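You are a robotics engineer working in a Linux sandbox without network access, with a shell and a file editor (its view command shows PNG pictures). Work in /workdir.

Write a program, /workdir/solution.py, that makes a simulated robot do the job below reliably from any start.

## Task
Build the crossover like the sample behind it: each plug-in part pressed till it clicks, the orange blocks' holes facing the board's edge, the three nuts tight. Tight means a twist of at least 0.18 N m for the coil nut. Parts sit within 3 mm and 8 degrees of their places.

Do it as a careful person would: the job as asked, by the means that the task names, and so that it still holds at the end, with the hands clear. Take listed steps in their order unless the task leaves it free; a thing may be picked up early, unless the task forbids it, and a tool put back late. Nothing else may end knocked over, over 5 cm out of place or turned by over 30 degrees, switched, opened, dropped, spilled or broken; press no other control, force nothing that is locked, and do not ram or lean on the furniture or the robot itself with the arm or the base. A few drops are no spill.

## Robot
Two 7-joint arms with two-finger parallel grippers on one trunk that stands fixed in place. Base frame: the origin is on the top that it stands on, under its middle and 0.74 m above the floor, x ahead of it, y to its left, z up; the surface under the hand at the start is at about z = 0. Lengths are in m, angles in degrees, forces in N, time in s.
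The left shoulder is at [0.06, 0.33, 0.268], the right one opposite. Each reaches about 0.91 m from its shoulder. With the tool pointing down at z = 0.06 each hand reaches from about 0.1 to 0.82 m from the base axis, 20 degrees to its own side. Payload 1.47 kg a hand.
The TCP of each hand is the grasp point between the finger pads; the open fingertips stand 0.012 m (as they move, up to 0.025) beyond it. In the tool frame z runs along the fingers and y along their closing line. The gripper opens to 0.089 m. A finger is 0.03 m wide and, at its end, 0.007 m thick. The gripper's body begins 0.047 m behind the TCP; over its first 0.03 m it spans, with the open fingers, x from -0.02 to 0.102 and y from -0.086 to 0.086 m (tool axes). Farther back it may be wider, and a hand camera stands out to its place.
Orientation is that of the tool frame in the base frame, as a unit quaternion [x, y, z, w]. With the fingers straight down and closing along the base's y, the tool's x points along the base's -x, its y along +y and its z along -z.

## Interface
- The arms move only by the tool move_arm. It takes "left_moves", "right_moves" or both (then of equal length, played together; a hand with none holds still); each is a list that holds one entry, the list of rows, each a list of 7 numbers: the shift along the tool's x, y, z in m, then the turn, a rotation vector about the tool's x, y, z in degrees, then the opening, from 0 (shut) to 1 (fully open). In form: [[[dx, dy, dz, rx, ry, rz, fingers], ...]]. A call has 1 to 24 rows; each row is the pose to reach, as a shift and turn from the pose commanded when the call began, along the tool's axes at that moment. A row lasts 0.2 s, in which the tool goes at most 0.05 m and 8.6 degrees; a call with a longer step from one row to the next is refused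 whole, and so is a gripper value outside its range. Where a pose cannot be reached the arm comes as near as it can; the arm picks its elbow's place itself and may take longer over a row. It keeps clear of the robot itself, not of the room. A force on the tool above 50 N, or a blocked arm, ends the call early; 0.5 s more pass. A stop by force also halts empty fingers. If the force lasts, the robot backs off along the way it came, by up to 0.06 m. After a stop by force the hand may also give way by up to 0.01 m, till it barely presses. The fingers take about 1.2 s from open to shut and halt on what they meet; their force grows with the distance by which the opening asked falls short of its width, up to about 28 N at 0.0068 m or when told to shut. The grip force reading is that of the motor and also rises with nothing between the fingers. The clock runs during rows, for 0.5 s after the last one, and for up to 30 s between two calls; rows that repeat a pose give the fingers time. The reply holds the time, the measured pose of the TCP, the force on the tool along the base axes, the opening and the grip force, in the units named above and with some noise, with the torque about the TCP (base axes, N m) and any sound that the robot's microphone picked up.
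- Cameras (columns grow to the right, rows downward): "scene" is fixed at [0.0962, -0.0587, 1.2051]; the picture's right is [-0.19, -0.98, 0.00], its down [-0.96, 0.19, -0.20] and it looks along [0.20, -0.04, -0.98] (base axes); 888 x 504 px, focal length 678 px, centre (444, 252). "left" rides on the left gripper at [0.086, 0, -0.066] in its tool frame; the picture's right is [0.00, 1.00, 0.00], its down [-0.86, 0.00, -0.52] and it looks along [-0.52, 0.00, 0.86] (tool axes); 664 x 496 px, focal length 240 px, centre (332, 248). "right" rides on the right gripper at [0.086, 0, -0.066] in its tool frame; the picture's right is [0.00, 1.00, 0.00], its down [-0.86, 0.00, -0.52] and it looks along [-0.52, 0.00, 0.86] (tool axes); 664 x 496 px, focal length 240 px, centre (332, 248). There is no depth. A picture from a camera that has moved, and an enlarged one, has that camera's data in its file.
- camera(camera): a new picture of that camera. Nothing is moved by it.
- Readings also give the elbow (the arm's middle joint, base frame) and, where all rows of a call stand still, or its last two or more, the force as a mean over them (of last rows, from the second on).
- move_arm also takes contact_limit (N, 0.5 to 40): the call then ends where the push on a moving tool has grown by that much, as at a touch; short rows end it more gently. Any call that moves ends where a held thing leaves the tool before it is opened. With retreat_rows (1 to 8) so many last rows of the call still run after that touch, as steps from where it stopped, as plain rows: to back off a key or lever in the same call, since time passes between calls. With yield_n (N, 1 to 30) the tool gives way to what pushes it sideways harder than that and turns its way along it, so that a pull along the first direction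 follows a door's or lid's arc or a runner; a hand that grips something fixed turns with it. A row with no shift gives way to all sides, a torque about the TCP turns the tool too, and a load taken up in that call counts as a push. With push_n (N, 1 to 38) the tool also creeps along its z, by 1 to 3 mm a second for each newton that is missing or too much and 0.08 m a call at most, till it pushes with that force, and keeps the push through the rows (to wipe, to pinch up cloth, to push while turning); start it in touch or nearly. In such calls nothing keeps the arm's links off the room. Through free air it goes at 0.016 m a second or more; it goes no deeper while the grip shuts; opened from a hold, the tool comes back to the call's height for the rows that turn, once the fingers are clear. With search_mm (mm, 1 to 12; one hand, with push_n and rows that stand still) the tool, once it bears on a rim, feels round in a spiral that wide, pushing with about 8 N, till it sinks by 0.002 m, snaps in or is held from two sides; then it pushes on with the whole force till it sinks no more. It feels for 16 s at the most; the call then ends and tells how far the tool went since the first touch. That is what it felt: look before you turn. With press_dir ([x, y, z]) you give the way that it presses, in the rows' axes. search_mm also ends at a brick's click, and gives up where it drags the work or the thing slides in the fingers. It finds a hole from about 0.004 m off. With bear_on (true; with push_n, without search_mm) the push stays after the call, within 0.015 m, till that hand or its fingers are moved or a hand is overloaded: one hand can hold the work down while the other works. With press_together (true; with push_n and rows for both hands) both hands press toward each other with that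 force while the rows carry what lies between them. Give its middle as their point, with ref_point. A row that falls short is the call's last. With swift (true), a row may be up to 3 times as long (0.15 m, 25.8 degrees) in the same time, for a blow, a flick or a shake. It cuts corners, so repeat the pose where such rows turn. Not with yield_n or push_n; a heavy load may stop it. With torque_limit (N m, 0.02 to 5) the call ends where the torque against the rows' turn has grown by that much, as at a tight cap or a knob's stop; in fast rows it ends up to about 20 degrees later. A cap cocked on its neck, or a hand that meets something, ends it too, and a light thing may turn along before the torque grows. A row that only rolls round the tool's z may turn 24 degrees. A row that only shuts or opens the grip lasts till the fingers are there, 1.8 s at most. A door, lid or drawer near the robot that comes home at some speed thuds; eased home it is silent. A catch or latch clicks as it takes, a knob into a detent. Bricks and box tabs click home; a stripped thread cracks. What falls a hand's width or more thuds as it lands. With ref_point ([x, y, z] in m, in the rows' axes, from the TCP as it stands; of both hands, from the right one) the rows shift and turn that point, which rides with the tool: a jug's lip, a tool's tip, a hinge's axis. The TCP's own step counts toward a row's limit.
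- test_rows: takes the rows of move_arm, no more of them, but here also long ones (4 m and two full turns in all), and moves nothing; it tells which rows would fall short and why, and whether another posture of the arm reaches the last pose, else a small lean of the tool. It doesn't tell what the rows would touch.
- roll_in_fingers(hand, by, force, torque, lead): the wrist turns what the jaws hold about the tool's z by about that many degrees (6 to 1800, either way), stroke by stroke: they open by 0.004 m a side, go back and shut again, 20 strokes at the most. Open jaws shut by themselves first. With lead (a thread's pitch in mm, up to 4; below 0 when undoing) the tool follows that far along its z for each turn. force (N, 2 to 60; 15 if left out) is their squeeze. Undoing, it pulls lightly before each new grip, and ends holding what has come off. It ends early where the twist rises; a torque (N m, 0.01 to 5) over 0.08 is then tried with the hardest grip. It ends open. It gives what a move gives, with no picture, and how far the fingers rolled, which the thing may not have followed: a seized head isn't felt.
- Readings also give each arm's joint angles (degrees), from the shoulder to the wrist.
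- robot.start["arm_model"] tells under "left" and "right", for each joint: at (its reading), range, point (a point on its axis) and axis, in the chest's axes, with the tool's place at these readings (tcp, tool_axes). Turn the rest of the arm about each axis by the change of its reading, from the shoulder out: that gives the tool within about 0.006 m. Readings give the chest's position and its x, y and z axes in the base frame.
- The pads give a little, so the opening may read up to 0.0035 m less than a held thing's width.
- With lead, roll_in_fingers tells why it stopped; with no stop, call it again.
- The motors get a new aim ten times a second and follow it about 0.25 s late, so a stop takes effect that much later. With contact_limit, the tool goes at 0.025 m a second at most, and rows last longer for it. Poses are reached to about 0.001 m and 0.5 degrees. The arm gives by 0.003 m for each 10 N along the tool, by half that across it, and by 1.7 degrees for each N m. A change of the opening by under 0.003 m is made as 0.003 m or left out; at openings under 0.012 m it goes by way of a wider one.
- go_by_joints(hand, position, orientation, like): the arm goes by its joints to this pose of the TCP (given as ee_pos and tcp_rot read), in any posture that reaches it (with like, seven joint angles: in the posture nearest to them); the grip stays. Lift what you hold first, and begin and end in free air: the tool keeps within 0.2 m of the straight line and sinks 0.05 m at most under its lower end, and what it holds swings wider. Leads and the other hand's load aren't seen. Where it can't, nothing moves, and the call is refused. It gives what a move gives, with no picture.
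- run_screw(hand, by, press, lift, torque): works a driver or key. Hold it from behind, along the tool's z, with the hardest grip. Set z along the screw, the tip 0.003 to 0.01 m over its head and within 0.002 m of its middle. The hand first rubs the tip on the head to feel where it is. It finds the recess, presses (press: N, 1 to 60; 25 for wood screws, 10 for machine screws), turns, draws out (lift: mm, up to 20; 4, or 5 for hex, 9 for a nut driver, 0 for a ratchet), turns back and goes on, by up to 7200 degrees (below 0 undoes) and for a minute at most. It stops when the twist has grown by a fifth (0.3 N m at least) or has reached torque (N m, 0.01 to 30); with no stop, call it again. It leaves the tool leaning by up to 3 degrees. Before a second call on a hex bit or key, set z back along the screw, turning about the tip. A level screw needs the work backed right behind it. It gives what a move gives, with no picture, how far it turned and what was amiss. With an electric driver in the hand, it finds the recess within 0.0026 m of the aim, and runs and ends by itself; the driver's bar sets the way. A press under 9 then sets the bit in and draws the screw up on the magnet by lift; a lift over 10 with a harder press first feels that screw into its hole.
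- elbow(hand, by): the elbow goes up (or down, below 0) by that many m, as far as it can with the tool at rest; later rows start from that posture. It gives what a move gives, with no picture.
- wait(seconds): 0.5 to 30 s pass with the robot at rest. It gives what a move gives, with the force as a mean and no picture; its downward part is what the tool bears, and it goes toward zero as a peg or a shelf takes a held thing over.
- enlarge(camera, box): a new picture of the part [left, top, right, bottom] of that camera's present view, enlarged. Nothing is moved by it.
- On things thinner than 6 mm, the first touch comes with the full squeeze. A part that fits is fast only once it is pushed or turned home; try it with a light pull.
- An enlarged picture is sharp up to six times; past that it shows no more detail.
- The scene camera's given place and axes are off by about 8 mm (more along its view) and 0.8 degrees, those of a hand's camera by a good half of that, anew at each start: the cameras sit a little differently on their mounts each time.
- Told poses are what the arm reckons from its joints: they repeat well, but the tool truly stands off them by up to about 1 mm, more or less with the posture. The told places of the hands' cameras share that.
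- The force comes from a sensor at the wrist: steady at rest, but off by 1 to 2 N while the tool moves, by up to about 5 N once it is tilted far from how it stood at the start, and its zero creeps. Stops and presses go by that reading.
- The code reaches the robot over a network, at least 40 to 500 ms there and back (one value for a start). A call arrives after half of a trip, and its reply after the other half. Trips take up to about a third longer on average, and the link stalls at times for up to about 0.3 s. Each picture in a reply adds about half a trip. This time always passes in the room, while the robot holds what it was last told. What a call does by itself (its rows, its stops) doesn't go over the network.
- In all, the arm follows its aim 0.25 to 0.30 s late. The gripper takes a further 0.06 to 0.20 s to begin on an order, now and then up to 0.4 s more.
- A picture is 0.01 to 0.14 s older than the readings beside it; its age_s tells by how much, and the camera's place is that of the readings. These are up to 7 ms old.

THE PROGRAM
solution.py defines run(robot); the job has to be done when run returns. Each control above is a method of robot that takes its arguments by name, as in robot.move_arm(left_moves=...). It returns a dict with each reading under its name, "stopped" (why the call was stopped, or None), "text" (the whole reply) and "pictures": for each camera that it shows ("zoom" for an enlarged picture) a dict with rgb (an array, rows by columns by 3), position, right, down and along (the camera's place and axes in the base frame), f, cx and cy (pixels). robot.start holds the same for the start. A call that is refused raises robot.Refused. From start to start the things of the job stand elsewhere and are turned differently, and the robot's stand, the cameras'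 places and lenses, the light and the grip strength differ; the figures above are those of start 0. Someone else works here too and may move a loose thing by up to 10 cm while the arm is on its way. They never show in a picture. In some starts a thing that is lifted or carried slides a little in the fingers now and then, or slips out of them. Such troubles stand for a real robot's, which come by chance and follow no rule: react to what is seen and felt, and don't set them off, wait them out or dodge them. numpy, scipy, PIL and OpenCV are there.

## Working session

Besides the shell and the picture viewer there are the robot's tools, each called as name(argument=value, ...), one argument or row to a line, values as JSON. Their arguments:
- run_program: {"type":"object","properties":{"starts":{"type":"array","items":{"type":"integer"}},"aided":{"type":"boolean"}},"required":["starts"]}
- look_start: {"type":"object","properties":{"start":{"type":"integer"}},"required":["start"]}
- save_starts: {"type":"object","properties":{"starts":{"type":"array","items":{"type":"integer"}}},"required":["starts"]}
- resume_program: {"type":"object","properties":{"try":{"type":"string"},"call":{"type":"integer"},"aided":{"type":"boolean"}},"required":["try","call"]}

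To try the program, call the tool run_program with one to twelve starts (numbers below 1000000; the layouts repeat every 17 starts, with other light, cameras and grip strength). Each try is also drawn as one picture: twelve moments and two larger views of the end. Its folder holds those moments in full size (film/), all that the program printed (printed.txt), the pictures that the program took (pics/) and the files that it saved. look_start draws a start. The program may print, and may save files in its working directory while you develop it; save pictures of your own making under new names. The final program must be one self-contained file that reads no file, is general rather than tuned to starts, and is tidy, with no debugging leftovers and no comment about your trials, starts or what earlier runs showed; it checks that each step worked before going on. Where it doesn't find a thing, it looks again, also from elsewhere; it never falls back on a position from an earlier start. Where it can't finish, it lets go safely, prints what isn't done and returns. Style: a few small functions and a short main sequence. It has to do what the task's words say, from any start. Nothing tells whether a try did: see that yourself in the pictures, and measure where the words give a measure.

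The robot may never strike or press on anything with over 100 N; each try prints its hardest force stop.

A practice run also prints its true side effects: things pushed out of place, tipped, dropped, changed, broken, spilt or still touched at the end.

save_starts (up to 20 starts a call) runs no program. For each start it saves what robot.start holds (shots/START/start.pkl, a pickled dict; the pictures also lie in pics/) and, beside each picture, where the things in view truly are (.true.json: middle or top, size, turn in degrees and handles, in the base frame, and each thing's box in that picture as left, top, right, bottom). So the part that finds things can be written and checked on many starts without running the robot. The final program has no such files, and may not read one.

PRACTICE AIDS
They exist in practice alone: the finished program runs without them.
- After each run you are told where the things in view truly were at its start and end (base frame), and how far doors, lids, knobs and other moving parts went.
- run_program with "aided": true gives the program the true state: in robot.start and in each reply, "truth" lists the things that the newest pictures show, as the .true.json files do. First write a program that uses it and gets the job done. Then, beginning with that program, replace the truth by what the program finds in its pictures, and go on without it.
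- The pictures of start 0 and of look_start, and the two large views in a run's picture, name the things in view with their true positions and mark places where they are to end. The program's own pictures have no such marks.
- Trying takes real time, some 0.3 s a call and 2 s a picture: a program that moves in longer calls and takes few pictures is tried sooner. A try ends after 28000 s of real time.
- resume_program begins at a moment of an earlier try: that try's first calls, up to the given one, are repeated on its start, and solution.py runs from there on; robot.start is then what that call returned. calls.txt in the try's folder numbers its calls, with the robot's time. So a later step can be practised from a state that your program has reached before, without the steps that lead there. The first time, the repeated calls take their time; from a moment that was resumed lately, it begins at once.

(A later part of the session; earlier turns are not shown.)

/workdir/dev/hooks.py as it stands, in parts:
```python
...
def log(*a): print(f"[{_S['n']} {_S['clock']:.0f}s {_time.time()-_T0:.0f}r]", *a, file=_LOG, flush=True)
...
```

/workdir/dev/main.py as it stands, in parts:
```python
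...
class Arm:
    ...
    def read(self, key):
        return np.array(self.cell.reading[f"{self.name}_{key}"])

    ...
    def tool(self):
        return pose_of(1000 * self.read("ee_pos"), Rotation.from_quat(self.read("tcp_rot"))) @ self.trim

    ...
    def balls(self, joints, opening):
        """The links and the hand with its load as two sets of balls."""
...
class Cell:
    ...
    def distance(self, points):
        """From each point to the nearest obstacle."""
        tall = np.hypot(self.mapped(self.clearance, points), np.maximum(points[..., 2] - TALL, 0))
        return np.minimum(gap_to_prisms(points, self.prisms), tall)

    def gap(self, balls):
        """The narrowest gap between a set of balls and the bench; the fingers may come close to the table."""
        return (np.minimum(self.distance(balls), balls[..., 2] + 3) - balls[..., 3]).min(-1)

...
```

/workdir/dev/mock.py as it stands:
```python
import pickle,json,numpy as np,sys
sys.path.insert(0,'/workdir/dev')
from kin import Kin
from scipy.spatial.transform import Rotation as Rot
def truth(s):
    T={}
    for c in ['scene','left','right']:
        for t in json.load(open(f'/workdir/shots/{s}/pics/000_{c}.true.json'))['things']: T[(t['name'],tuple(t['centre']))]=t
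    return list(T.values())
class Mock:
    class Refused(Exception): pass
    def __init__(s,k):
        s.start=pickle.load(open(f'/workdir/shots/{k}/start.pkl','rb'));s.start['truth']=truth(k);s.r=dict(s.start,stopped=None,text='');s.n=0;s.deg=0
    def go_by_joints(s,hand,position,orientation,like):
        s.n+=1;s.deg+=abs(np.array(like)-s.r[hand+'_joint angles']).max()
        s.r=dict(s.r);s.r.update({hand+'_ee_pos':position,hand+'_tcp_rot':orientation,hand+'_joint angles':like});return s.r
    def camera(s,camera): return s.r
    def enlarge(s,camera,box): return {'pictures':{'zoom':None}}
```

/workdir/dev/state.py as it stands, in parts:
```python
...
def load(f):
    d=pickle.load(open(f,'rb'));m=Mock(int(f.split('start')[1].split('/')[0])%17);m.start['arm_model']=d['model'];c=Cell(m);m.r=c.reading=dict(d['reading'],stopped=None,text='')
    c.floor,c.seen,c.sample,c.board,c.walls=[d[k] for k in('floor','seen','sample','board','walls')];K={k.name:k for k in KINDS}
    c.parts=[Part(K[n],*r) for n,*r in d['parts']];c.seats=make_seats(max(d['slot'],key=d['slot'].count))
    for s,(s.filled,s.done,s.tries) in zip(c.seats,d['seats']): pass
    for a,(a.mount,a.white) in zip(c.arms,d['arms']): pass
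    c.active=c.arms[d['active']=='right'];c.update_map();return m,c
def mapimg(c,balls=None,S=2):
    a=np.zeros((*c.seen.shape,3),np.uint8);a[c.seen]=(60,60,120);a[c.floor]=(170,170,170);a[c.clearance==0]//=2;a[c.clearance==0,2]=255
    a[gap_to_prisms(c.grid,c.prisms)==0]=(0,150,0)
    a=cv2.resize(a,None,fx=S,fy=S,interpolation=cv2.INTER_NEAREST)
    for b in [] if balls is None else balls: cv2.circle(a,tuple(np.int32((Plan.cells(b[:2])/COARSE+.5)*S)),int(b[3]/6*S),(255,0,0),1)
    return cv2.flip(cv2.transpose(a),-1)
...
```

View /tmp/t1.png

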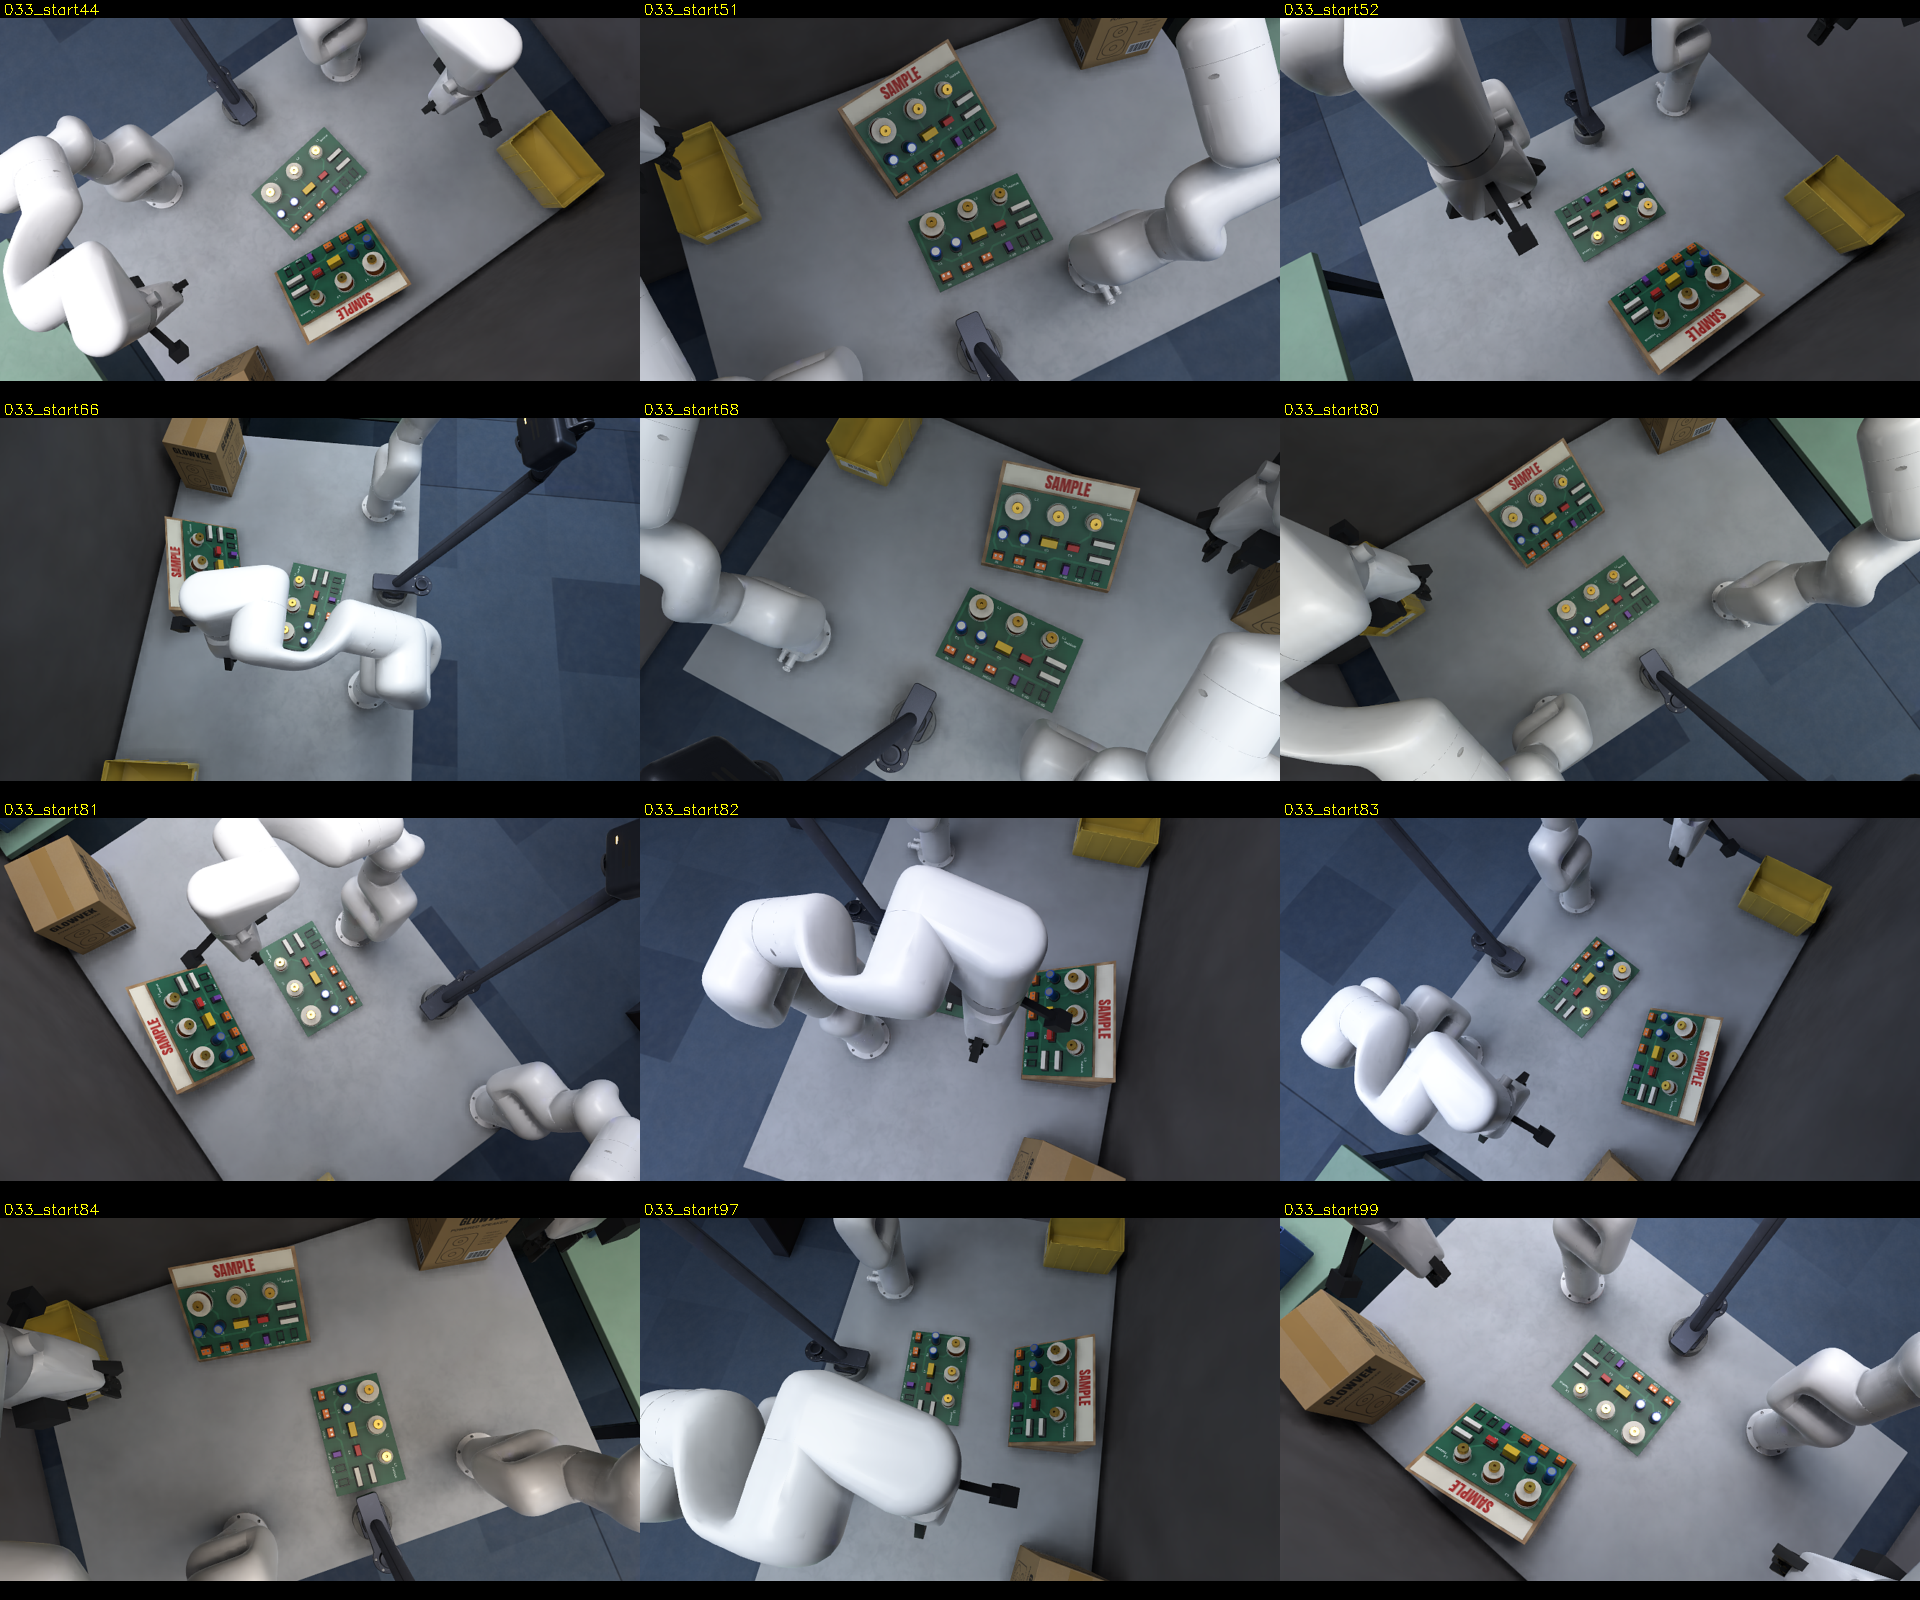

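```bash
cd /workdir; awk '{n=substr($1,2)+0} n>=270 && n<=310' runs/033_start84/log.txt | cut -c1-330; sed -n 285,296p runs/033_start84/calls.txt | cut -c1-260
```

```text
[278 491s 428r] == fill round capacitor [-122.  -12.] try 0
[283 496s 433r]   likely [9.5 8.5]
[283 496s 433r] inspected [ 444.3 -197.7   12.5] x30.5 top[ 0.5 -0.9  0. ] flips 1 [('round cap', array([-1.3, -0.3,  0.5]), 31.0, 90)]
[283 496s 434r] plan 1.0s right FLIP tilt 60 w 25/41 to [ 440. -200.] q [ -38.   33.   34.  116.   31.   76. -141.] [ 19.  23.   3. 108.  -5.  79.  -6.]
[293 517s 444r]    . go_by_joints right  [ 438.8 -207.5   99. ] F [0.0, 0.3, 0.5] w40.8 j7 -141 ['the right wrist leant on something, up to 13 N', 'stopped (right hand): the arm was blocked; the commanded pose is now the measured one']
[293 517s 444r] TROUBLE the arm did not get to where it was sent
[293 517s 444r] == fill round capacitor [-70. -12.] try 0
[307 537s 458r]   likely [9.4 8.4]
[307 537s 458r] inspected [ 350.4 -315.8   12.5] x43.3 top[ 0.7 -0.7  0. ] flips 1 [('round cap', array([-0.4, -0.2,  0.5]), 134.0, 90)]
[307 537s 460r] plan 1.2s right FLIP tilt 60 w 25/41 to [ 380. -220.] q [ -68.   36.   52.  122.    5.   86. -144.] [  6.  12.   7. 124.   6.  73.  12.]
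285 503.3 s move_arm
286 506.5 s go_by_joints
287 507.8 s go_by_joints
288 509.8 s go_by_joints
289 510.9 s go_by_joints
290 512.6 s go_by_joints
291 514.1 s go_by_joints
292 515.4 s go_by_joints
293 516.8 s go_by_joints
294 518.4 s go_by_joints
295 519.6 s go_by_joints
296 521.0 s go_by_joints
```

```bash
cd /workdir; awk '/== fill/{on=/link/} on' runs/033_start81/log.txt | grep -v "likely\|REFUSED" | cut -c1-230 | head -120
```

```text
[373 639s 516r] == fill level link [ 42. -68.] try 0
[380 648s 523r] inspected [ 441.9 -357.1    6.5] x57.2 top[ 0.8 -0.5  0. ] flips 1 []
[380 648s 523r] plan 0.6s right SHIFT tilt 0 w 21/37 to [ 420. -360.] q [ 14.  -3. -18. 146.  -2.  38. -60.] [-11.  -7.   6. 150.   1.  38.  27.]
[391 670s 535r] == fill level link [ 42. -68.] try 0
[396 675s 540r] inspected [ 421.3 -360.2    6.5] x-33.4 top[-0.6 -0.8 -0. ] flips 1 [('level lin', array([-1.3,  0.2,  0.5]), -123.0, 90)]
[396 675s 540r] plan 0.3s right FLIP tilt 60 w 21/37 to [ 420. -360.] q [ -52.    4.   14.  152.   72.   64. -153.] [-12. -11.  -8. 156.  49.  38.  63.]
[414 710s 562r] == fill level link [ 42. -68.] try 0
[419 716s 567r] inspected [ 420.  -360.9   10.5] x146.3 top[0. 0. 1.] flips 0 [('level lin', array([-1. , -0.1,  0.5]), -123.0, 180)]
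[419 716s 567r] plan 0.3s left FIT tilt 25 w 13/29 to [ 194.3 -320.7] q [-67.  56.   2.  60.  16.  43. 138.] [-67.  60.  -7.  47. -16.  85. -63.]
[434 745s 585r]   seat [ 195.1 -319.6   19.4] x-4.9 top[0. 0. 1.] score 0.58
[436 746s 587r]   held [ 6.5  0.3 27.3] d [-0.1  0.3 -0.2] yaw 3.9 score 0.77 w 13.2 [('level lin', array([-0. ,  0.1,  1. ]), 85.0, 180)]
[439 751s 591r]   seat [ 194.8 -319.7   19.5] x-5.0 top[0. 0. 1.] score 0.62
[441 754s 594r]    . move_arm left 8 [ 200.9 -320.4   54.4] F [1.0, 0.4, -0.5] w12.9 j7 58 ['stopped in row 6 (left hand): touch']
[442 772s 612r]    . move_arm left SEARCH [ 200.6 -320.3   53.9] F [-2.8, 4.6, 9.8] w12.9 j7 58 ['the left tool went since the first touch: [-0.0007, 0.0003, -0.0003]']
[443 774s 614r]    . move_arm left 8 [ 200.9 -321.1   53.3] F [2.7, 0.2, 3.1] w13.2 j7 59 ['stopped in row 5 (left hand): touch']
[444 791s 632r]    . move_arm left SEARCH [ 205.6 -324.    53.5] F [3.1, 1.9, 6.4] w12.9 j7 58 ['the left tool went since the first touch: [0.0049, -0.0029, 0.0002]']
[445 793s 634r]    . move_arm left 8 [ 205.2 -323.8   53.5] F [1.8, 1.2, 4.2] w12.9 j7 59 ['stopped in row 5 (left hand): touch']
[446 794s 635r] TROUBLE the level link does not go into its place
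[639 1127s 905r] == fill level link [ 42. -68.] try 1
[644 1132s 913r] inspected [ 418.5 -360.1   10.5] x146.4 top[0. 0. 1.] flips 0 [('level lin', array([-0.5,  0.1,  0.5]), -124.0, 180)]
[644 1132s 914r] plan 0.6s right SHIFT tilt 0 w 21/37 to [ 420. -360.] q [  3.  -7.  -8. 150.  -2.  37. -60.] [  2.  -7.  -7. 150.  -2.  38. -60.]
[655 1152s 927r] == fill level link [ 42. -68.] try 1
[660 1158s 937r] inspected [ 420.9 -359.3   10.5] x146.9 top[0. 0. 1.] flips 0 [('level lin', array([-0.9,  0.3,  0.5]), -123.0, 180)]
[660 1158s 938r] plan 0.2s left FIT tilt 25 w 13/29 to [ 194.5 -319.3] q [-67.  56.   4.  60.  15.  43. 138.] [-71.  59.   2.  47. -24.  86. -60.]
[675 1186s 962r]   seat [ 194.8 -319.8   19.5] x-5.1 top[0. 0. 1.] score 0.55
[677 1188s 964r]   held [ 6.4  0.2 27. ] d [-0.2  0.2 -0.5] yaw 3.9 score 0.84 w 12.9 [('level lin', array([0.8, 0.5, 0.5]), 84.0, 180)]
[680 1192s 968r]   seat [ 194.9 -319.9   19.4] x-5.1 top[0. 0. 1.] score 0.60
[682 1196s 971r]    . move_arm left 8 [ 201.4 -321.2   53.4] F [1.1, 0.2, -0.4] w12.9 j7 56 ['stopped in row 6 (left hand): touch']
[683 1213s 994r]    . move_arm left SEARCH [ 199.9 -321.3   53.2] F [-6.9, 0.4, 7.4] w12.9 j7 55 ['the left tool went since the first touch: [-0.0014, 0.0001, -0.0003]']
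[684 1215s 996r]    . move_arm left 8 [ 199.8 -321.2   53.2] F [2.4, 1.1, 3.3] w12.9 j7 56 ['stopped in row 5 (left hand): touch']
[685 1232s 1019r]    . move_arm left SEARCH [ 199.7 -327.1   52.9] F [4.2, 0.2, 6.7] w12.9 j7 57 ['the left tool went since the first touch: [-0.0001, -0.0059, -0.0003]']
[686 1234s 1020r]    . move_arm left 8 [ 198.8 -326.8   53.1] F [2.8, 0.4, 3.2] w12.9 j7 58 ['stopped in row 5 (left hand): touch']
[687 1235s 1022r] TROUBLE the level link does not go into its place
[695 1251s 1035r] == fill level link [ 42. -68.] try 2
[702 1262s 1044r] inspected [ 418.8 -358.2   10.5] x145.9 top[0. 0. 1.] flips 0 [('level lin', array([-0.8, -0.8,  1.5]), -124.0, 179)]
[702 1262s 1044r] plan 0.6s right SHIFT tilt 0 w 21/37 to [ 420. -360.] q [ -2.  -7.  -3. 150.  -1.  37. -60.] [ -0.  -7.  -4. 150.  -1.  38. -60.]
[713 1282s 1059r] == fill level link [ 42. -68.] try 2
[718 1287s 1064r] inspected [ 421.  -359.8   10.5] x145.7 top[0. 0. 1.] flips 0 [('level lin', array([-1. ,  0.8,  0.5]), -124.0, 180)]
[718 1287s 1064r] plan 0.3s left FIT tilt 25 w 13/29 to [ 194.9 -319.9] q [-66.  56.   1.  61.  18.  43. 138.] [-66.  59.  -8.  47. -16.  85. -63.]
[733 1315s 1083r]   seat [ 193.9 -319.7   19.3] x-5.3 top[0. 0. 1.] score 0.49
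[735 1317s 1085r]   held [ 6.8  0.3 27.8] d [0.2 0.3 0.4] yaw 3.8 score 0.70 w 12.9 [('level lin', array([-1. ,  0.1,  0.5]), 85.0, 179)]
[738 1321s 1088r]   seat [ 195.1 -320.    19.3] x-5.0 top[0. 0. 1.] score 0.61
[740 1325s 1091r]    . move_arm left 8 [ 201.1 -320.5   55.4] F [0.9, 0.3, -0.7] w12.9 j7 58 ['stopped in row 6 (left hand): touch']
[741 1342s 1114r]    . move_arm left SEARCH [ 201.5 -320.3   55. ] F [2.3, 2.3, 6.0] w12.9 j7 58 ['the left tool went since the first touch: [0.0007, -0.0001, -0.0003]']
[742 1344s 1116r]    . move_arm left 8 [ 201.  -320.2   55. ] F [2.5, 0.3, 3.2] w12.9 j7 59 ['stopped in row 5 (left hand): touch']
[743 1361s 1139r]    . move_arm left SEARCH [ 202.6 -325.8   54.9] F [3.8, 2.2, 7.5] w12.9 j7 60 ['the left tool went since the first touch: [0.0015, -0.0054, -0.0001]']
[744 1362s 1141r]    . move_arm left 8 [ 201.  -325.8   54.7] F [2.2, 0.5, 2.9] w12.9 j7 60 ['stopped in row 3 (left hand): touch']
[745 1364s 1142r] TROUBLE the level link does not go into its place
[836 1497s 1256r] == fill level link [ 42. -68.] try 3
[841 1503s 1262r] inspected [ 419.3 -358.7   10.5] x145.9 top[0. 0. 1.] flips 0 []
[841 1503s 1263r] plan 0.7s right SHIFT tilt 0 w 21/37 to [ 420. -360.] q [ 17.  -8. -22. 150.  -5.  37. -57.] [ 18.  -8. -23. 150.  -5.  38. -57.]
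[852 1524s 1276r] == fill level link [ 42. -68.] try 3
[857 1530s 1282r] inspected [ 421.8 -358.8   10.5] x145.5 top[0. 0. 1.] flips 0 []
[857 1530s 1282r] plan 0.3s left FIT tilt 25 w 13/29 to [ 195.4 -319.5] q [-65.  56.   0.  61.  18.  43. 138.] [-66.  59.  -8.  47. -16.  84. -63.]
[872 1558s 1303r]   seat [ 194.1 -319.8   19.4] x-4.8 top[0. 0. 1.] score 0.50
[874 1560s 1305r]   held [ 6.5  0.3 27.1] d [-0.1  0.3 -0.3] yaw 4.4 score 0.72 w 12.9 []
[877 1564s 1310r]   seat [ 195.  -319.9   19.4] x-5.0 top[0. 0. 1.] score 0.59
[879 1568s 1313r]    . move_arm left 8 [ 201.9 -320.5   54.6] F [1.0, 0.6, -0.2] w12.9 j7 58 ['stopped in row 6 (left hand): touch']
[880 1583s 1337r]    . move_arm left SEARCH [ 192.6 -320.3   53.9] F [0.8, -2.2, 7.1] w12.9 j7 58 ['the left tool went since the first touch: [-0.009, 0.0001, -0.0006]']
[881 1584s 1339r]    . move_arm left 8 [ 192.5 -320.1   53.9] F [2.4, 0.9, 3.4] w12.9 j7 58 ['stopped in row 4 (left hand): touch']
[882 1602s 1366r]    . move_arm left SEARCH [ 200.1 -320.1   53.3] F [3.1, 2.5, 6.5] w13.2 j7 58 ['the left tool went since the first touch: [0.0079, -0.0001, -0.0006]']
[883 1603s 1369r]    . move_arm left 8 [ 199.8 -319.9   53.3] F [2.4, 1.7, 3.8] w13.2 j7 58 ['stopped in row 4 (left hand): touch']
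[884 1604s 1370r] TROUBLE the level link does not go into its place
[891 1620s 1382r] == fill level link [ 42. -68.] try 4
[898 1632s 1390r] inspected [ 420.3 -358.6   10.5] x145.9 top[0. 0. 1.] flips 0 []
[898 1632s 1391r] plan 0.6s right SHIFT tilt 0 w 21/37 to [ 420. -360.] q [ -1.  -7.  -3. 150.  -1.  37. -60.] [ -0.  -7.  -5. 150.  -1.  38. -60.]
[909 1652s 1405r] == fill level link [ 42. -68.] try 4
[914 1657s 1410r] inspected [ 421.1 -359.3   10.5] x146.6 top[0. 0. 1.] flips 0 []
[914 1657s 1411r] plan 0.2s left FIT tilt 25 w 13/29 to [ 195.  -319.8] q [-67.  56.   3.  60.  16.  43. 138.] [-67.  59.  -8.  47. -16.  84. -63.]
[929 1686s 1429r]   seat [ 194.7 -319.8   19.5] x-5.1 top[0. 0. 1.] score 0.55
[931 1687s 1432r]   held [ 6.6  0.2 27.4] d [0.  0.2 0. ] yaw 4.2 score 0.73 w 13.2 []
[934 1692s 1436r]   seat [ 194.9 -319.9   19.5] x-5.0 top[0. 0. 1.] score 0.60
[936 1695s 1440r]    . move_arm left 8 [ 201.  -320.3   54.7] F [1.4, 1.1, -0.2] w12.9 j7 58 ['stopped in row 6 (left hand): touch']
[937 1704s 1452r]    . move_arm left SEARCH [ 204.8 -311.9   54.7] F [2.8, -0.2, 6.1] w13.2 j7 57 ['the left tool went since the first touch: [0.0036, 0.0087, 0.0001]']
[938 1705s 1454r]    . move_arm left 8 [ 203.9 -310.7   54.7] F [2.5, 0.8, 2.1] w12.9 j7 57 ['stopped in row 4 (left hand): touch']
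[939 1723s 1480r]    . move_arm left SEARCH [ 209.4 -311.8   54.4] F [2.1, 3.0, 5.0] w13.2 j7 58 ['the left tool went since the first touch: [0.0062, -0.0012, -0.0003]']
[940 1724s 1483r]    . move_arm left 8 [ 208.7 -312.5   54.4] F [2.2, 1.2, 3.2] w12.9 j7 58 ['stopped in row 4 (left hand): touch']
[941 1726s 1484r] TROUBLE the level link does not go into its place
[949 1742s 1495r] == fill level link [ 42. -68.] try 5
[956 1753s 1502r] inspected [ 418.7 -359.4   10.5] x146.5 top[0. 0. 1.] flips 0 []
[956 1753s 1503r] plan 0.5s right SHIFT tilt 0 w 21/37 to [ 420. -360.] q [  3.  -7.  -8. 150.  -2.  37. -60.] [  3.  -7.  -8. 150.  -2.  38. -60.]
[967 1773s 1514r] == fill level link [ 42. -68.] try 5
[972 1778s 1519r] inspected [ 420.9 -359.5   10.5] x147.4 top[0. 0. 1.] flips 0 []
[972 1778s 1519r] plan 0.2s left FIT tilt 25 w 13/29 to [ 195.  -319.9] q [-68.  57.   5.  60.  14.  43. 138.] [-67.  59.  -8.  47. -16.  84. -63.]
[988 1808s 1539r]   seat [ 195.  -319.7   19.5] x-4.9 top[0. 0. 1.] score 0.54
[990 1810s 1541r]   held [ 6.7  0.2 27.6] d [0.1 0.2 0.2] yaw 4.2 score 0.72 w 12.9 []
[993 1814s 1545r]   seat [ 194.9 -319.8   19.6] x-5.0 top[0. 0. 1.] score 0.60
[995 1818s 1548r]    . move_arm left 8 [ 200.9 -320.6   55. ] F [1.1, 0.8, -0.2] w12.9 j7 58 ['stopped in row 5 (left hand): touch']
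[996 1829s 1567r]    . move_arm left SEARCH [ 200.  -319.3   49.4] F [2.2, 0.5, 2.6] w13.2 j7 60 ['the left tool went since the first touch: [-0.001, 0.0012, -0.0055]', 'stopped in row 3 (left hand): it sank and bears again, or is
[997 1830s 1568r]   entered [ 0.4 -0.5  0.4]
[998 1834s 1573r]    . move_arm left 22 [ 201.  -320.8   48.7] F [1.5, 1.2, 1.8] w13.2 j7 58 ['stopped in row 12 (left hand): touch']
[1000 1839s 1579r] TROUBLE the level link does not click
[1192 2502s 2308r] == fill level link [ 42. -68.] try 6
[1197 2507s 2312r] inspected [ 419.9 -360.1   10.5] x146.9 top[-0.8  0.5  0. ] flips 1 []
[1197 2507s 2313r] plan 0.9s right SHIFT tilt 0 w 13/29 to [ 420. -360.] q [-13.  -7.   8. 150.   2.  37.  27.] [-13.  -7.   8. 150.   2.  38.  72.]
[1208 2529s 2326r] == fill level link [ 42. -68.] try 6
[1213 2535s 2331r] inspected [ 420.8 -360.3   10.5] x102.1 top[-0.2  1.   0. ] flips 1 []
[1213 2535s 2331r] plan 0.4s right FLIP tilt 60 w 13/29 to [ 420. -360.] q [ 29.  10.  -0. 143. -62.  70. 153.] [-36.   5.  15. 135.  27.  60.  39.]
[1233 2568s 2351r] == fill level link [ 42. -68.] try 6
[1238 2573s 2356r] inspected [ 420.1 -361.3   10.5] x103.1 top[0. 0. 1.] flips 0 []
[1238 2573s 2356r] plan 0.3s left FIT tilt 25 w 13/29 to [ 194.9 -318.9] q [ -65.   54.    7.   65.  -19.   38. -153.] [-66.  59.  -9.  48. -15.  84. -63.]
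[1251 2597s 2373r]   seat [ 194.2 -319.1   19.6] x-5.2 top[0. 0. 1.] score 0.58
[1253 2598s 2375r]   held [ 6.2  0.3 26.6] d [-0.4  0.3 -0.8] yaw 4.4 score 0.69 w 13.2 []
[1256 2603s 2379r]   seat [ 194.5 -319.    19.5] x-5.2 top[0. 0. 1.] score 0.60
[1258 2607s 2383r]    . move_arm left 8 [ 200.3 -319.1   54.1] F [1.9, 1.0, -1.0] w13.2 j7 58 ['stopped in row 6 (left hand): touch']
[1259 2624s 2410r]    . move_arm left SEARCH [ 196.9 -319.1   53.5] F [3.9, -0.2, 6.8] w13.2 j7 60 ['the left tool went since the first touch: [-0.0034, 0.0002, -0.0005]']
[1260 2626s 2413r]    . move_arm left 8 [ 196.5 -318.6   53.4] F [2.3, 1.0, 2.8] w13.2 j7 58 ['stopped in row 5 (left hand): touch']
[1261 2643s 2438r]    . move_arm left SEARCH [ 203.7 -319.4   53.2] F [3.2, 2.1, 5.9] w12.9 j7 59 ['the left tool went since the first touch: [0.0076, -0.0013, -0.0004]']
[1262 2645s 2441r]    . move_arm left 8 [ 203.5 -319.2   53.2] F [2.9, 1.5, 3.4] w12.9 j7 59 ['stopped in row 5 (left hand): touch']
[1263 2646s 2442r] TROUBLE the level link does not go into its place
[1269 2658s 2449r] == fill level link [ 42. -68.] try 7
[1279 2675s 2459r] inspected [ 418.6 -361.4   10.5] x102.2 top[0. 0. 1.] flips 0 []
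[1279 2675s 2461r] plan 0.9s right SHIFT tilt 0 w 21/37 to [ 440. -260.] q [-10.  -7.   5. 150.   1.  37. -18.] [ -8.  -3.  19. 145.   2.  38.  87.]
[1290 2698s 2473r] == fill level link [ 42. -68.] try 7
[1295 2703s 2478r] inspected [ 440.6 -260.5   10.5] x12.4 top[0. 0. 1.] flips 0 []
[1295 2703s 2478r] plan 0.1s left FIT tilt 0 w 13/29 to [ 194.5 -319. ] q [-58.  58.   2.  50.  -2.  72. 111.] [-53.  53. -43.  69.  36.  70. -90.]
[1305 2722s 2490r]   held [ 0.5 -0.6 23.2] d [ 0.5 -0.6  0. ] yaw -1.7 score 0.83 w 13.2 []
[1310 2731s 2498r]   seat [ 194.  -319.1   20. ] x174.8 top[0. 0. 1.] score 0.64
[1312 2733s 2500r]   held [ 0.5  0.1 22.8] d [ 0.   0.7 -0.4] yaw 2.6 score 0.65 w 13.2 []
[1315 2738s 2504r]   seat [ 194.1 -318.8   20.1] x174.8 top[0. 0. 1.] score 0.55
```

```bash
cd /workdir; python - <<'E'
import re,glob,collections,numpy as np
D=collections.defaultdict(list)
for f in glob.glob('runs/03[0-3]_*/log.txt'):
    L=open(f).read().split('\n'); name=None; tilt=None
    for i,l in enumerate(L):
        if '== fill' in l: name=l.split('fill ')[1].split(' [')[0]
        if ' FIT tilt' in l: tilt=int(re.search(r'tilt (\d+)',l)[1]); w=re.search(r' w (\d+)',l)[1]
        if '  held ' in l and '  seat ' in L[i-1]:
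            sy=float(re.search(r' x(-?[\d.]+)',L[i-1])[1]); y=float(re.search(r'yaw (-?[\d.]+)',l)[1])
            m=re.search(r'\]\), (-?[\d.]+), (\d+)\)',l)
            # outcome
            out='?'
            for k in L[i+1:i+12]:
                if 'SEARCH' in k: out='search';break
                if 'entered' in k: out='ok';break
            if m and 'coil' not in name and 'round' not in name:
                D[name,tilt,w].append((y,(float(m[1])-sy+45)%90-45,out))
for k,v in sorted(D.items()):
    a=np.array([x[:2] for x in v]); print(k,len(v),'meas mean %.1f sd %.1f max %.1f'%(a[:,0].mean(),a[:,0].std(),abs(a[:,0]).max()),'| true off mean %.1f sd %.1f max %.1f'%(a[:,1].mean(),a[:,1].std(),abs(a[:,1]).max()),'corr %.2f'%(np.corrcoef(a.T)[0,1] if len(v)>2 else 0),'search',sum(x[2]=='search' for x in v))
E
```

```text
('level link', 0, '21') 1 meas mean -0.2 sd 0.0 max 0.2 | true off mean -0.1 sd 0.0 max 0.1 corr 0.00 search 0
('level link', 25, '13') 3 meas mean 3.9 sd 0.0 max 3.9 | true off mean -0.2 sd 0.5 max 0.9 corr -0.76 search 3
('level link', 25, '21') 2 meas mean 2.4 sd 1.9 max 4.3 | true off mean 0.2 sd 0.2 max 0.3 corr 0.00 search 2
('power resistor', 0, '12') 8 meas mean -1.6 sd 3.4 max 8.6 | true off mean 0.0 sd 0.5 max 1.0 corr -0.57 search 8
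('power resistor', 0, '48') 17 meas mean -0.1 sd 0.3 max 0.6 | true off mean -0.0 sd 0.6 max 1.1 corr 0.13 search 10
('power resistor', 25, '12') 1 meas mean 3.3 sd 0.0 max 3.3 | true off mean 0.1 sd 0.0 max 0.1 corr 0.00 search 1
('power resistor', 25, '48') 4 meas mean -0.2 sd 0.5 max 0.8 | true off mean 0.1 sd 0.2 max 0.3 corr -0.89 search 2
('red film capacitor', 0, '14') 5 meas mean 0.8 sd 1.3 max 2.4 | true off mean 0.1 sd 0.5 max 0.6 corr -0.69 search 1
('red film capacitor', 0, '27') 7 meas mean -0.2 sd 0.4 max 0.6 | true off mean -0.0 sd 0.4 max 0.7 corr 0.70 search 5
('red film capacitor', 25, '14') 2 meas mean -1.1 sd 1.6 max 2.6 | true off mean 0.1 sd 0.1 max 0.2 corr 0.00 search 0
('red film capacitor', 25, '27') 3 meas mean -0.2 sd 0.4 max 0.8 | true off mean 0.2 sd 0.0 max 0.2 corr -0.41 search 1
('terminal block', 0, '16') 16 meas mean 0.6 sd 2.1 max 4.4 | true off mean -0.1 sd 0.5 max 1.0 corr -0.10 search 7
('terminal block', 0, '24') 17 meas mean -0.1 sd 1.1 max 3.7 | true off mean 0.1 sd 0.5 max 1.1 corr -0.37 search 9
('terminal block', 25, '16') 3 meas mean 2.2 sd 1.7 max 4.6 | true off mean 0.2 sd 0.2 max 0.4 corr -0.95 search 2
('terminal block', 25, '24') 3 meas mean 0.3 sd 0.3 max 0.5 | true off mean 0.1 sd 0.0 max 0.1 corr nan search 1
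('yellow film capacitor', 0, '18') 6 meas mean 0.0 sd 0.3 max 0.4 | true off mean 0.1 sd 0.2 max 0.4 corr -0.47 search 6
('yellow film capacitor', 0, '38') 7 meas mean -0.0 sd 0.4 max 0.6 | true off mean 0.1 sd 0.4 max 0.7 corr -0.10 search 2
('yellow film capacitor', 25, '38') 1 meas mean 0.2 sd 0.0 max 0.2 | true off mean 0.1 sd 0.0 max 0.1 corr 0.00 search 0
numpy/lib/_function_base_impl.py:3065: RuntimeWarning: invalid value encountered in divide
  c /= stddev[:, None]
numpy/lib/_function_base_impl.py:3066: RuntimeWarning: invalid value encountered in divide
  c /= stddev[None, :]
```

```bash
cd /workdir; cat dev/state.py; cat dev/build.py; ls runs/033_start84/s02*.pkl; python - <<'E'
import json
for f in ['shots/16/pics/000_scene.true.json']:
    try:
        d=json.load(open(f))
        d=d if isinstance(d,list) else d.get('things',d)
        for t in d: print(t)
    except Exception as e: print(e)
E
ls shots/16 shots/16/pics; sed -n 1,5p runs/033_start84/calls.txt; awk '{n=substr($1,2)+0} n>=283 && n<=296' runs/033_start84/log.txt | cut -c1-400
```

```text
import sys,time,pickle,glob;sys.path.insert(0,'/workdir/dev')
from mock import *
exec(open('/workdir/dev/main.py').read());np.set_printoptions(precision=1,suppress=True,linewidth=200)
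def load(f):
    d=pickle.load(open(f,'rb'));m=Mock(int(f.split('start')[1].split('/')[0])%17);m.start['arm_model']=d['model'];c=Cell(m);m.r=c.reading=dict(d['reading'],stopped=None,text='')
    c.floor,c.seen,c.sample,c.board,c.walls=[d[k] for k in('floor','seen','sample','board','walls')];K={k.name:k for k in KINDS}
    c.parts=[Part(K[n],*r) for n,*r in d['parts']];c.seats=make_seats(max(d['slot'],key=d['slot'].count))
    for s,(s.filled,s.done,s.tries) in zip(c.seats,d['seats']): pass
    for a,(a.mount,a.white) in zip(c.arms,d['arms']): pass
    c.active=c.arms[d['active']=='right'];c.update_map();return m,c
def mapimg(c,balls=None,S=2):
    a=np.zeros((*c.seen.shape,3),np.uint8);a[c.seen]=(60,60,120);a[c.floor]=(170,170,170);a[c.clearance==0]//=2;a[c.clearance==0,2]=255
    a[gap_to_prisms(c.grid,c.prisms)==0]=(0,150,0)
    a=cv2.resize(a,None,fx=S,fy=S,interpolation=cv2.INTER_NEAREST)
    for b in [] if balls is None else balls: cv2.circle(a,tuple(np.int32((Plan.cells(b[:2])/COARSE+.5)*S)),int(b[3]/6*S),(255,0,0),1)
    return cv2.flip(cv2.transpose(a),-1)
if __name__=='__main__':
    ims=[]
    for f in sys.argv[1:]:
        m,c=load(f);ims.append(mapimg(c))
    cv2.imwrite('view/a.png',np.vstack(ims))
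import sys,glob
# build.py [final | extra python lines ...]
code=''.join(open(f).read().rstrip('\n')+'\n\n\n' for f in sorted(glob.glob('/workdir/src/*.py'))).rstrip('\n')+'\n'
open('/workdir/dev/main.py','w').write(code)
if sys.argv[1:2]!=['final']: code+=open('/workdir/dev/hooks.py').read()+'\n'+'\n'.join(open(a).read() if a.endswith('.py') else a for a in sys.argv[1:])+'\n'
compile(code,'s','exec');open('/workdir/solution.py','w').write(code);print(len(open('/workdir/dev/main.py').readlines()),'lines')
runs/033_start84/s0228.pkl
runs/033_start84/s0259.pkl
runs/033_start84/s0278.pkl
runs/033_start84/s0293.pkl
{'name': 'crossover board', 'centre': [0.223, -0.04, 0.026], 'size': [0.3, 0.19, 0.052], 'yaw': 175.0, 'tilt': 0, 'foot_top_z': [0.0, 0.052], 'box': [354, 219, 490, 314]}
{'name': 'large coil', 'centre': [0.41, 0.118, 0.016], 'size': [0.058, 0.058, 0.032], 'yaw': -172.0, 'tilt': 0, 'foot_top_z': [0.0, 0.032], 'box': [475, 172, 501, 200]}
{'name': 'medium coil', 'centre': [0.237, 0.297, 0.014], 'size': [0.048, 0.048, 0.027], 'yaw': -154.0, 'tilt': 0, 'foot_top_z': [0.0, 0.027], 'box': [393, 120, 414, 143]}
{'name': 'small coil', 'centre': [0.367, 0.296, 0.011], 'size': [0.038, 0.038, 0.022], 'yaw': 159.0, 'tilt': 0, 'foot_top_z': [0.0, 0.022], 'box': [448, 114, 463, 132]}
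{'name': 'coil nut', 'centre': [0.472, 0.235, 0.009], 'size': [0.026, 0.026, 0.017], 'yaw': -50.0, 'tilt': 0, 'foot_top_z': [0.0, 0.017], 'box': [497, 132, 508, 144]}
{'name': 'coil nut', 'centre': [0.366, 0.384, 0.009], 'size': [0.026, 0.026, 0.017], 'yaw': -110.0, 'tilt': 0, 'foot_top_z': [0.0, 0.017], 'box': [443, 86, 453, 98]}
{'name': 'coil nut', 'centre': [0.481, 0.368, 0.009], 'size': [0.026, 0.026, 0.017], 'yaw': 44.0, 'tilt': 0, 'foot_top_z': [0.0, 0.017], 'box': [493, 86, 500, 95]}
{'name': 'round capacitor', 'centre': [0.189, -0.227, 0.013], 'size': [0.025, 0.025, 0.042], 'yaw': 77.0, 'tilt': 90, 'foot_top_z': [0.0, 0.025], 'box': [416, 340, 428, 360]}
{'name': 'round capacitor', 'centre': [0.35, -0.316, 0.013], 'size': [0.025, 0.025, 0.042], 'yaw': 134.0, 'tilt': 90, 'foot_top_z': [0.0, 0.025], 'box': [492, 366, 514, 387]}
{'name': 'film capacitor', 'centre': [0.414, -0.31, 0.009], 'size': [0.038, 0.018, 0.031], 'yaw': -54.0, 'tilt': 90, 'foot_top_z': [0.0, 0.018], 'box': [519, 357, 542, 380]}
{'name': 'film capacitor', 'centre': [0.434, -0.081, 0.007], 'size': [0.027, 0.014, 0.025], 'yaw': 133.0, 'tilt': 90, 'foot_top_z': [0.0, 0.014], 'box': [508, 258, 524, 272]}
{'name': 'power resistor', 'centre': [0.317, -0.454, 0.006], 'size': [0.048, 0.012, 0.019], 'yaw': 41.0, 'tilt': 90, 'foot_top_z': [0.0, 0.012]}
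{'name': 'power resistor', 'centre': [0.307, 0.104, 0.006], 'size': [0.048, 0.012, 0.019], 'yaw': -25.0, 'tilt': 90, 'foot_top_z': [0.0, 0.012], 'box': [436, 194, 457, 207]}
{'name': 'terminal block', 'centre': [0.251, -0.209, 0.008], 'size': [0.024, 0.016, 0.022], 'yaw': -122.0, 'tilt': 90, 'foot_top_z': [0.0, 0.016], 'box': [442, 330, 455, 343]}
{'name': 'terminal block', 'centre': [0.302, -0.196, 0.011], 'size': [0.024, 0.016, 0.022], 'yaw': -78.0, 'tilt': 0, 'foot_top_z': [0.0, 0.022], 'box': [464, 320, 475, 333]}
{'name': 'terminal block', 'centre': [0.362, -0.256, 0.011], 'size': [0.024, 0.016, 0.022], 'yaw': -40.0, 'tilt': 0, 'foot_top_z': [0.0, 0.022], 'box': [495, 342, 509, 354]}
shots/16:
pics
start.pkl

shots/16/pics:
000_left.json
000_left.png
000_left.true.json
000_right.json
000_right.png
000_right.true.json
000_scene.json
000_scene.png
000_scene.true.json
1 1.6 s move_arm
2 3.2 s move_arm
3 7.1 s go_by_joints
4 9.2 s go_by_joints
5 10.4 s wait
[283 496s 433r]   likely [9.5 8.5]
[283 496s 433r] inspected [ 444.3 -197.7   12.5] x30.5 top[ 0.5 -0.9  0. ] flips 1 [('round cap', array([-1.3, -0.3,  0.5]), 31.0, 90)]
[283 496s 434r] plan 1.0s right FLIP tilt 60 w 25/41 to [ 440. -200.] q [ -38.   33.   34.  116.   31.   76. -141.] [ 19.  23.   3. 108.  -5.  79.  -6.]
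[293 517s 444r]    . go_by_joints right  [ 438.8 -207.5   99. ] F [0.0, 0.3, 0.5] w40.8 j7 -141 ['the right wrist leant on something, up to 13 N', 'stopped (right hand): the arm was blocked; the commanded pose is now the measured one']
[293 517s 444r] TROUBLE the arm did not get to where it was sent
[293 517s 444r] == fill round capacitor [-70. -12.] try 0
```

```bash
cd /workdir; python - <<'E'
import sys; sys.path.insert(0,'dev')
from state import *
m,c=load('runs/033_start84/s0293.pkl')
a=c.arms[1]; print(a.joints, a.tool[:3,3], c.arms[0].joints)
l,h=a.balls(a.joints,a.opening)
print(np.c_[l,c.distance(l)-l[:,3]])
print(c.gap(h), c.walls)
cv2.imwrite('/tmp/a.png',np.hstack([mapimg(c,np.r_[l,h],3)]))
E
ls runs/033_start84/pics | awk -F_ '$1>=278 && $1<=310'; ls runs/033_start84/film
```

```text
[ -36.2   32.    33.3  116.1   29.6   78.7 -141.2] [ 438.8 -207.5   99. ] [  0.5 -14.2  -0.4  74.4  -0.1 119.8   0.1]
[[  98.6 -277.4  267.9   58.   -58. ]
 [ 125.6 -303.4  327.3   54.   -46.7]
 [ 129.7 -356.   382.4   56.     6.5]
 [ 143.6 -390.9  433.3   54.    64.1]
 [ 164.1 -406.   474.    54.   110.8]
 [ 221.  -387.5  511.1   60.   156.1]
 [ 225.5 -477.3  475.7   60.   116.4]
 [ 286.8 -484.9  458.3   56.   112.8]
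 [ 345.8 -468.7  450.4   58.   127. ]
 [ 378.8 -418.8  428.8   52.   182.9]
 [ 411.6 -410.5  388.7   50.   152.8]
 [ 429.8 -431.3  314.6   36.   122.6]
 [ 449.2 -435.9  270.8   40.    97.5]
 [ 482.2 -417.7  249.1   48.    56. ]
 [ 504.1 -386.6  273.    46.    45.9]
 [ 540.4 -385.7  238.7   52.     3.9]
 [ 542.3 -359.9  203.5   48.     6.7]
 [ 520.4 -327.5  181.3   46.    43.5]]
48.36420154866216 [670.  592.  653.7]
280_zoom.json
280_zoom.png
285_right.json
285_right.png
287_zoom.json
287_zoom.png
290_right.json
290_right.png
305_left.json
305_left.png
307_zoom.json
307_zoom.png
00_0s.png
01_49s.png
02_114s.png
03_195s.png
04_316s.png
05_502s.png
06_762s.png
07_942s.png
08_1162s.png
09_1447s.png
10_1892s.png
11_2335s.png
```

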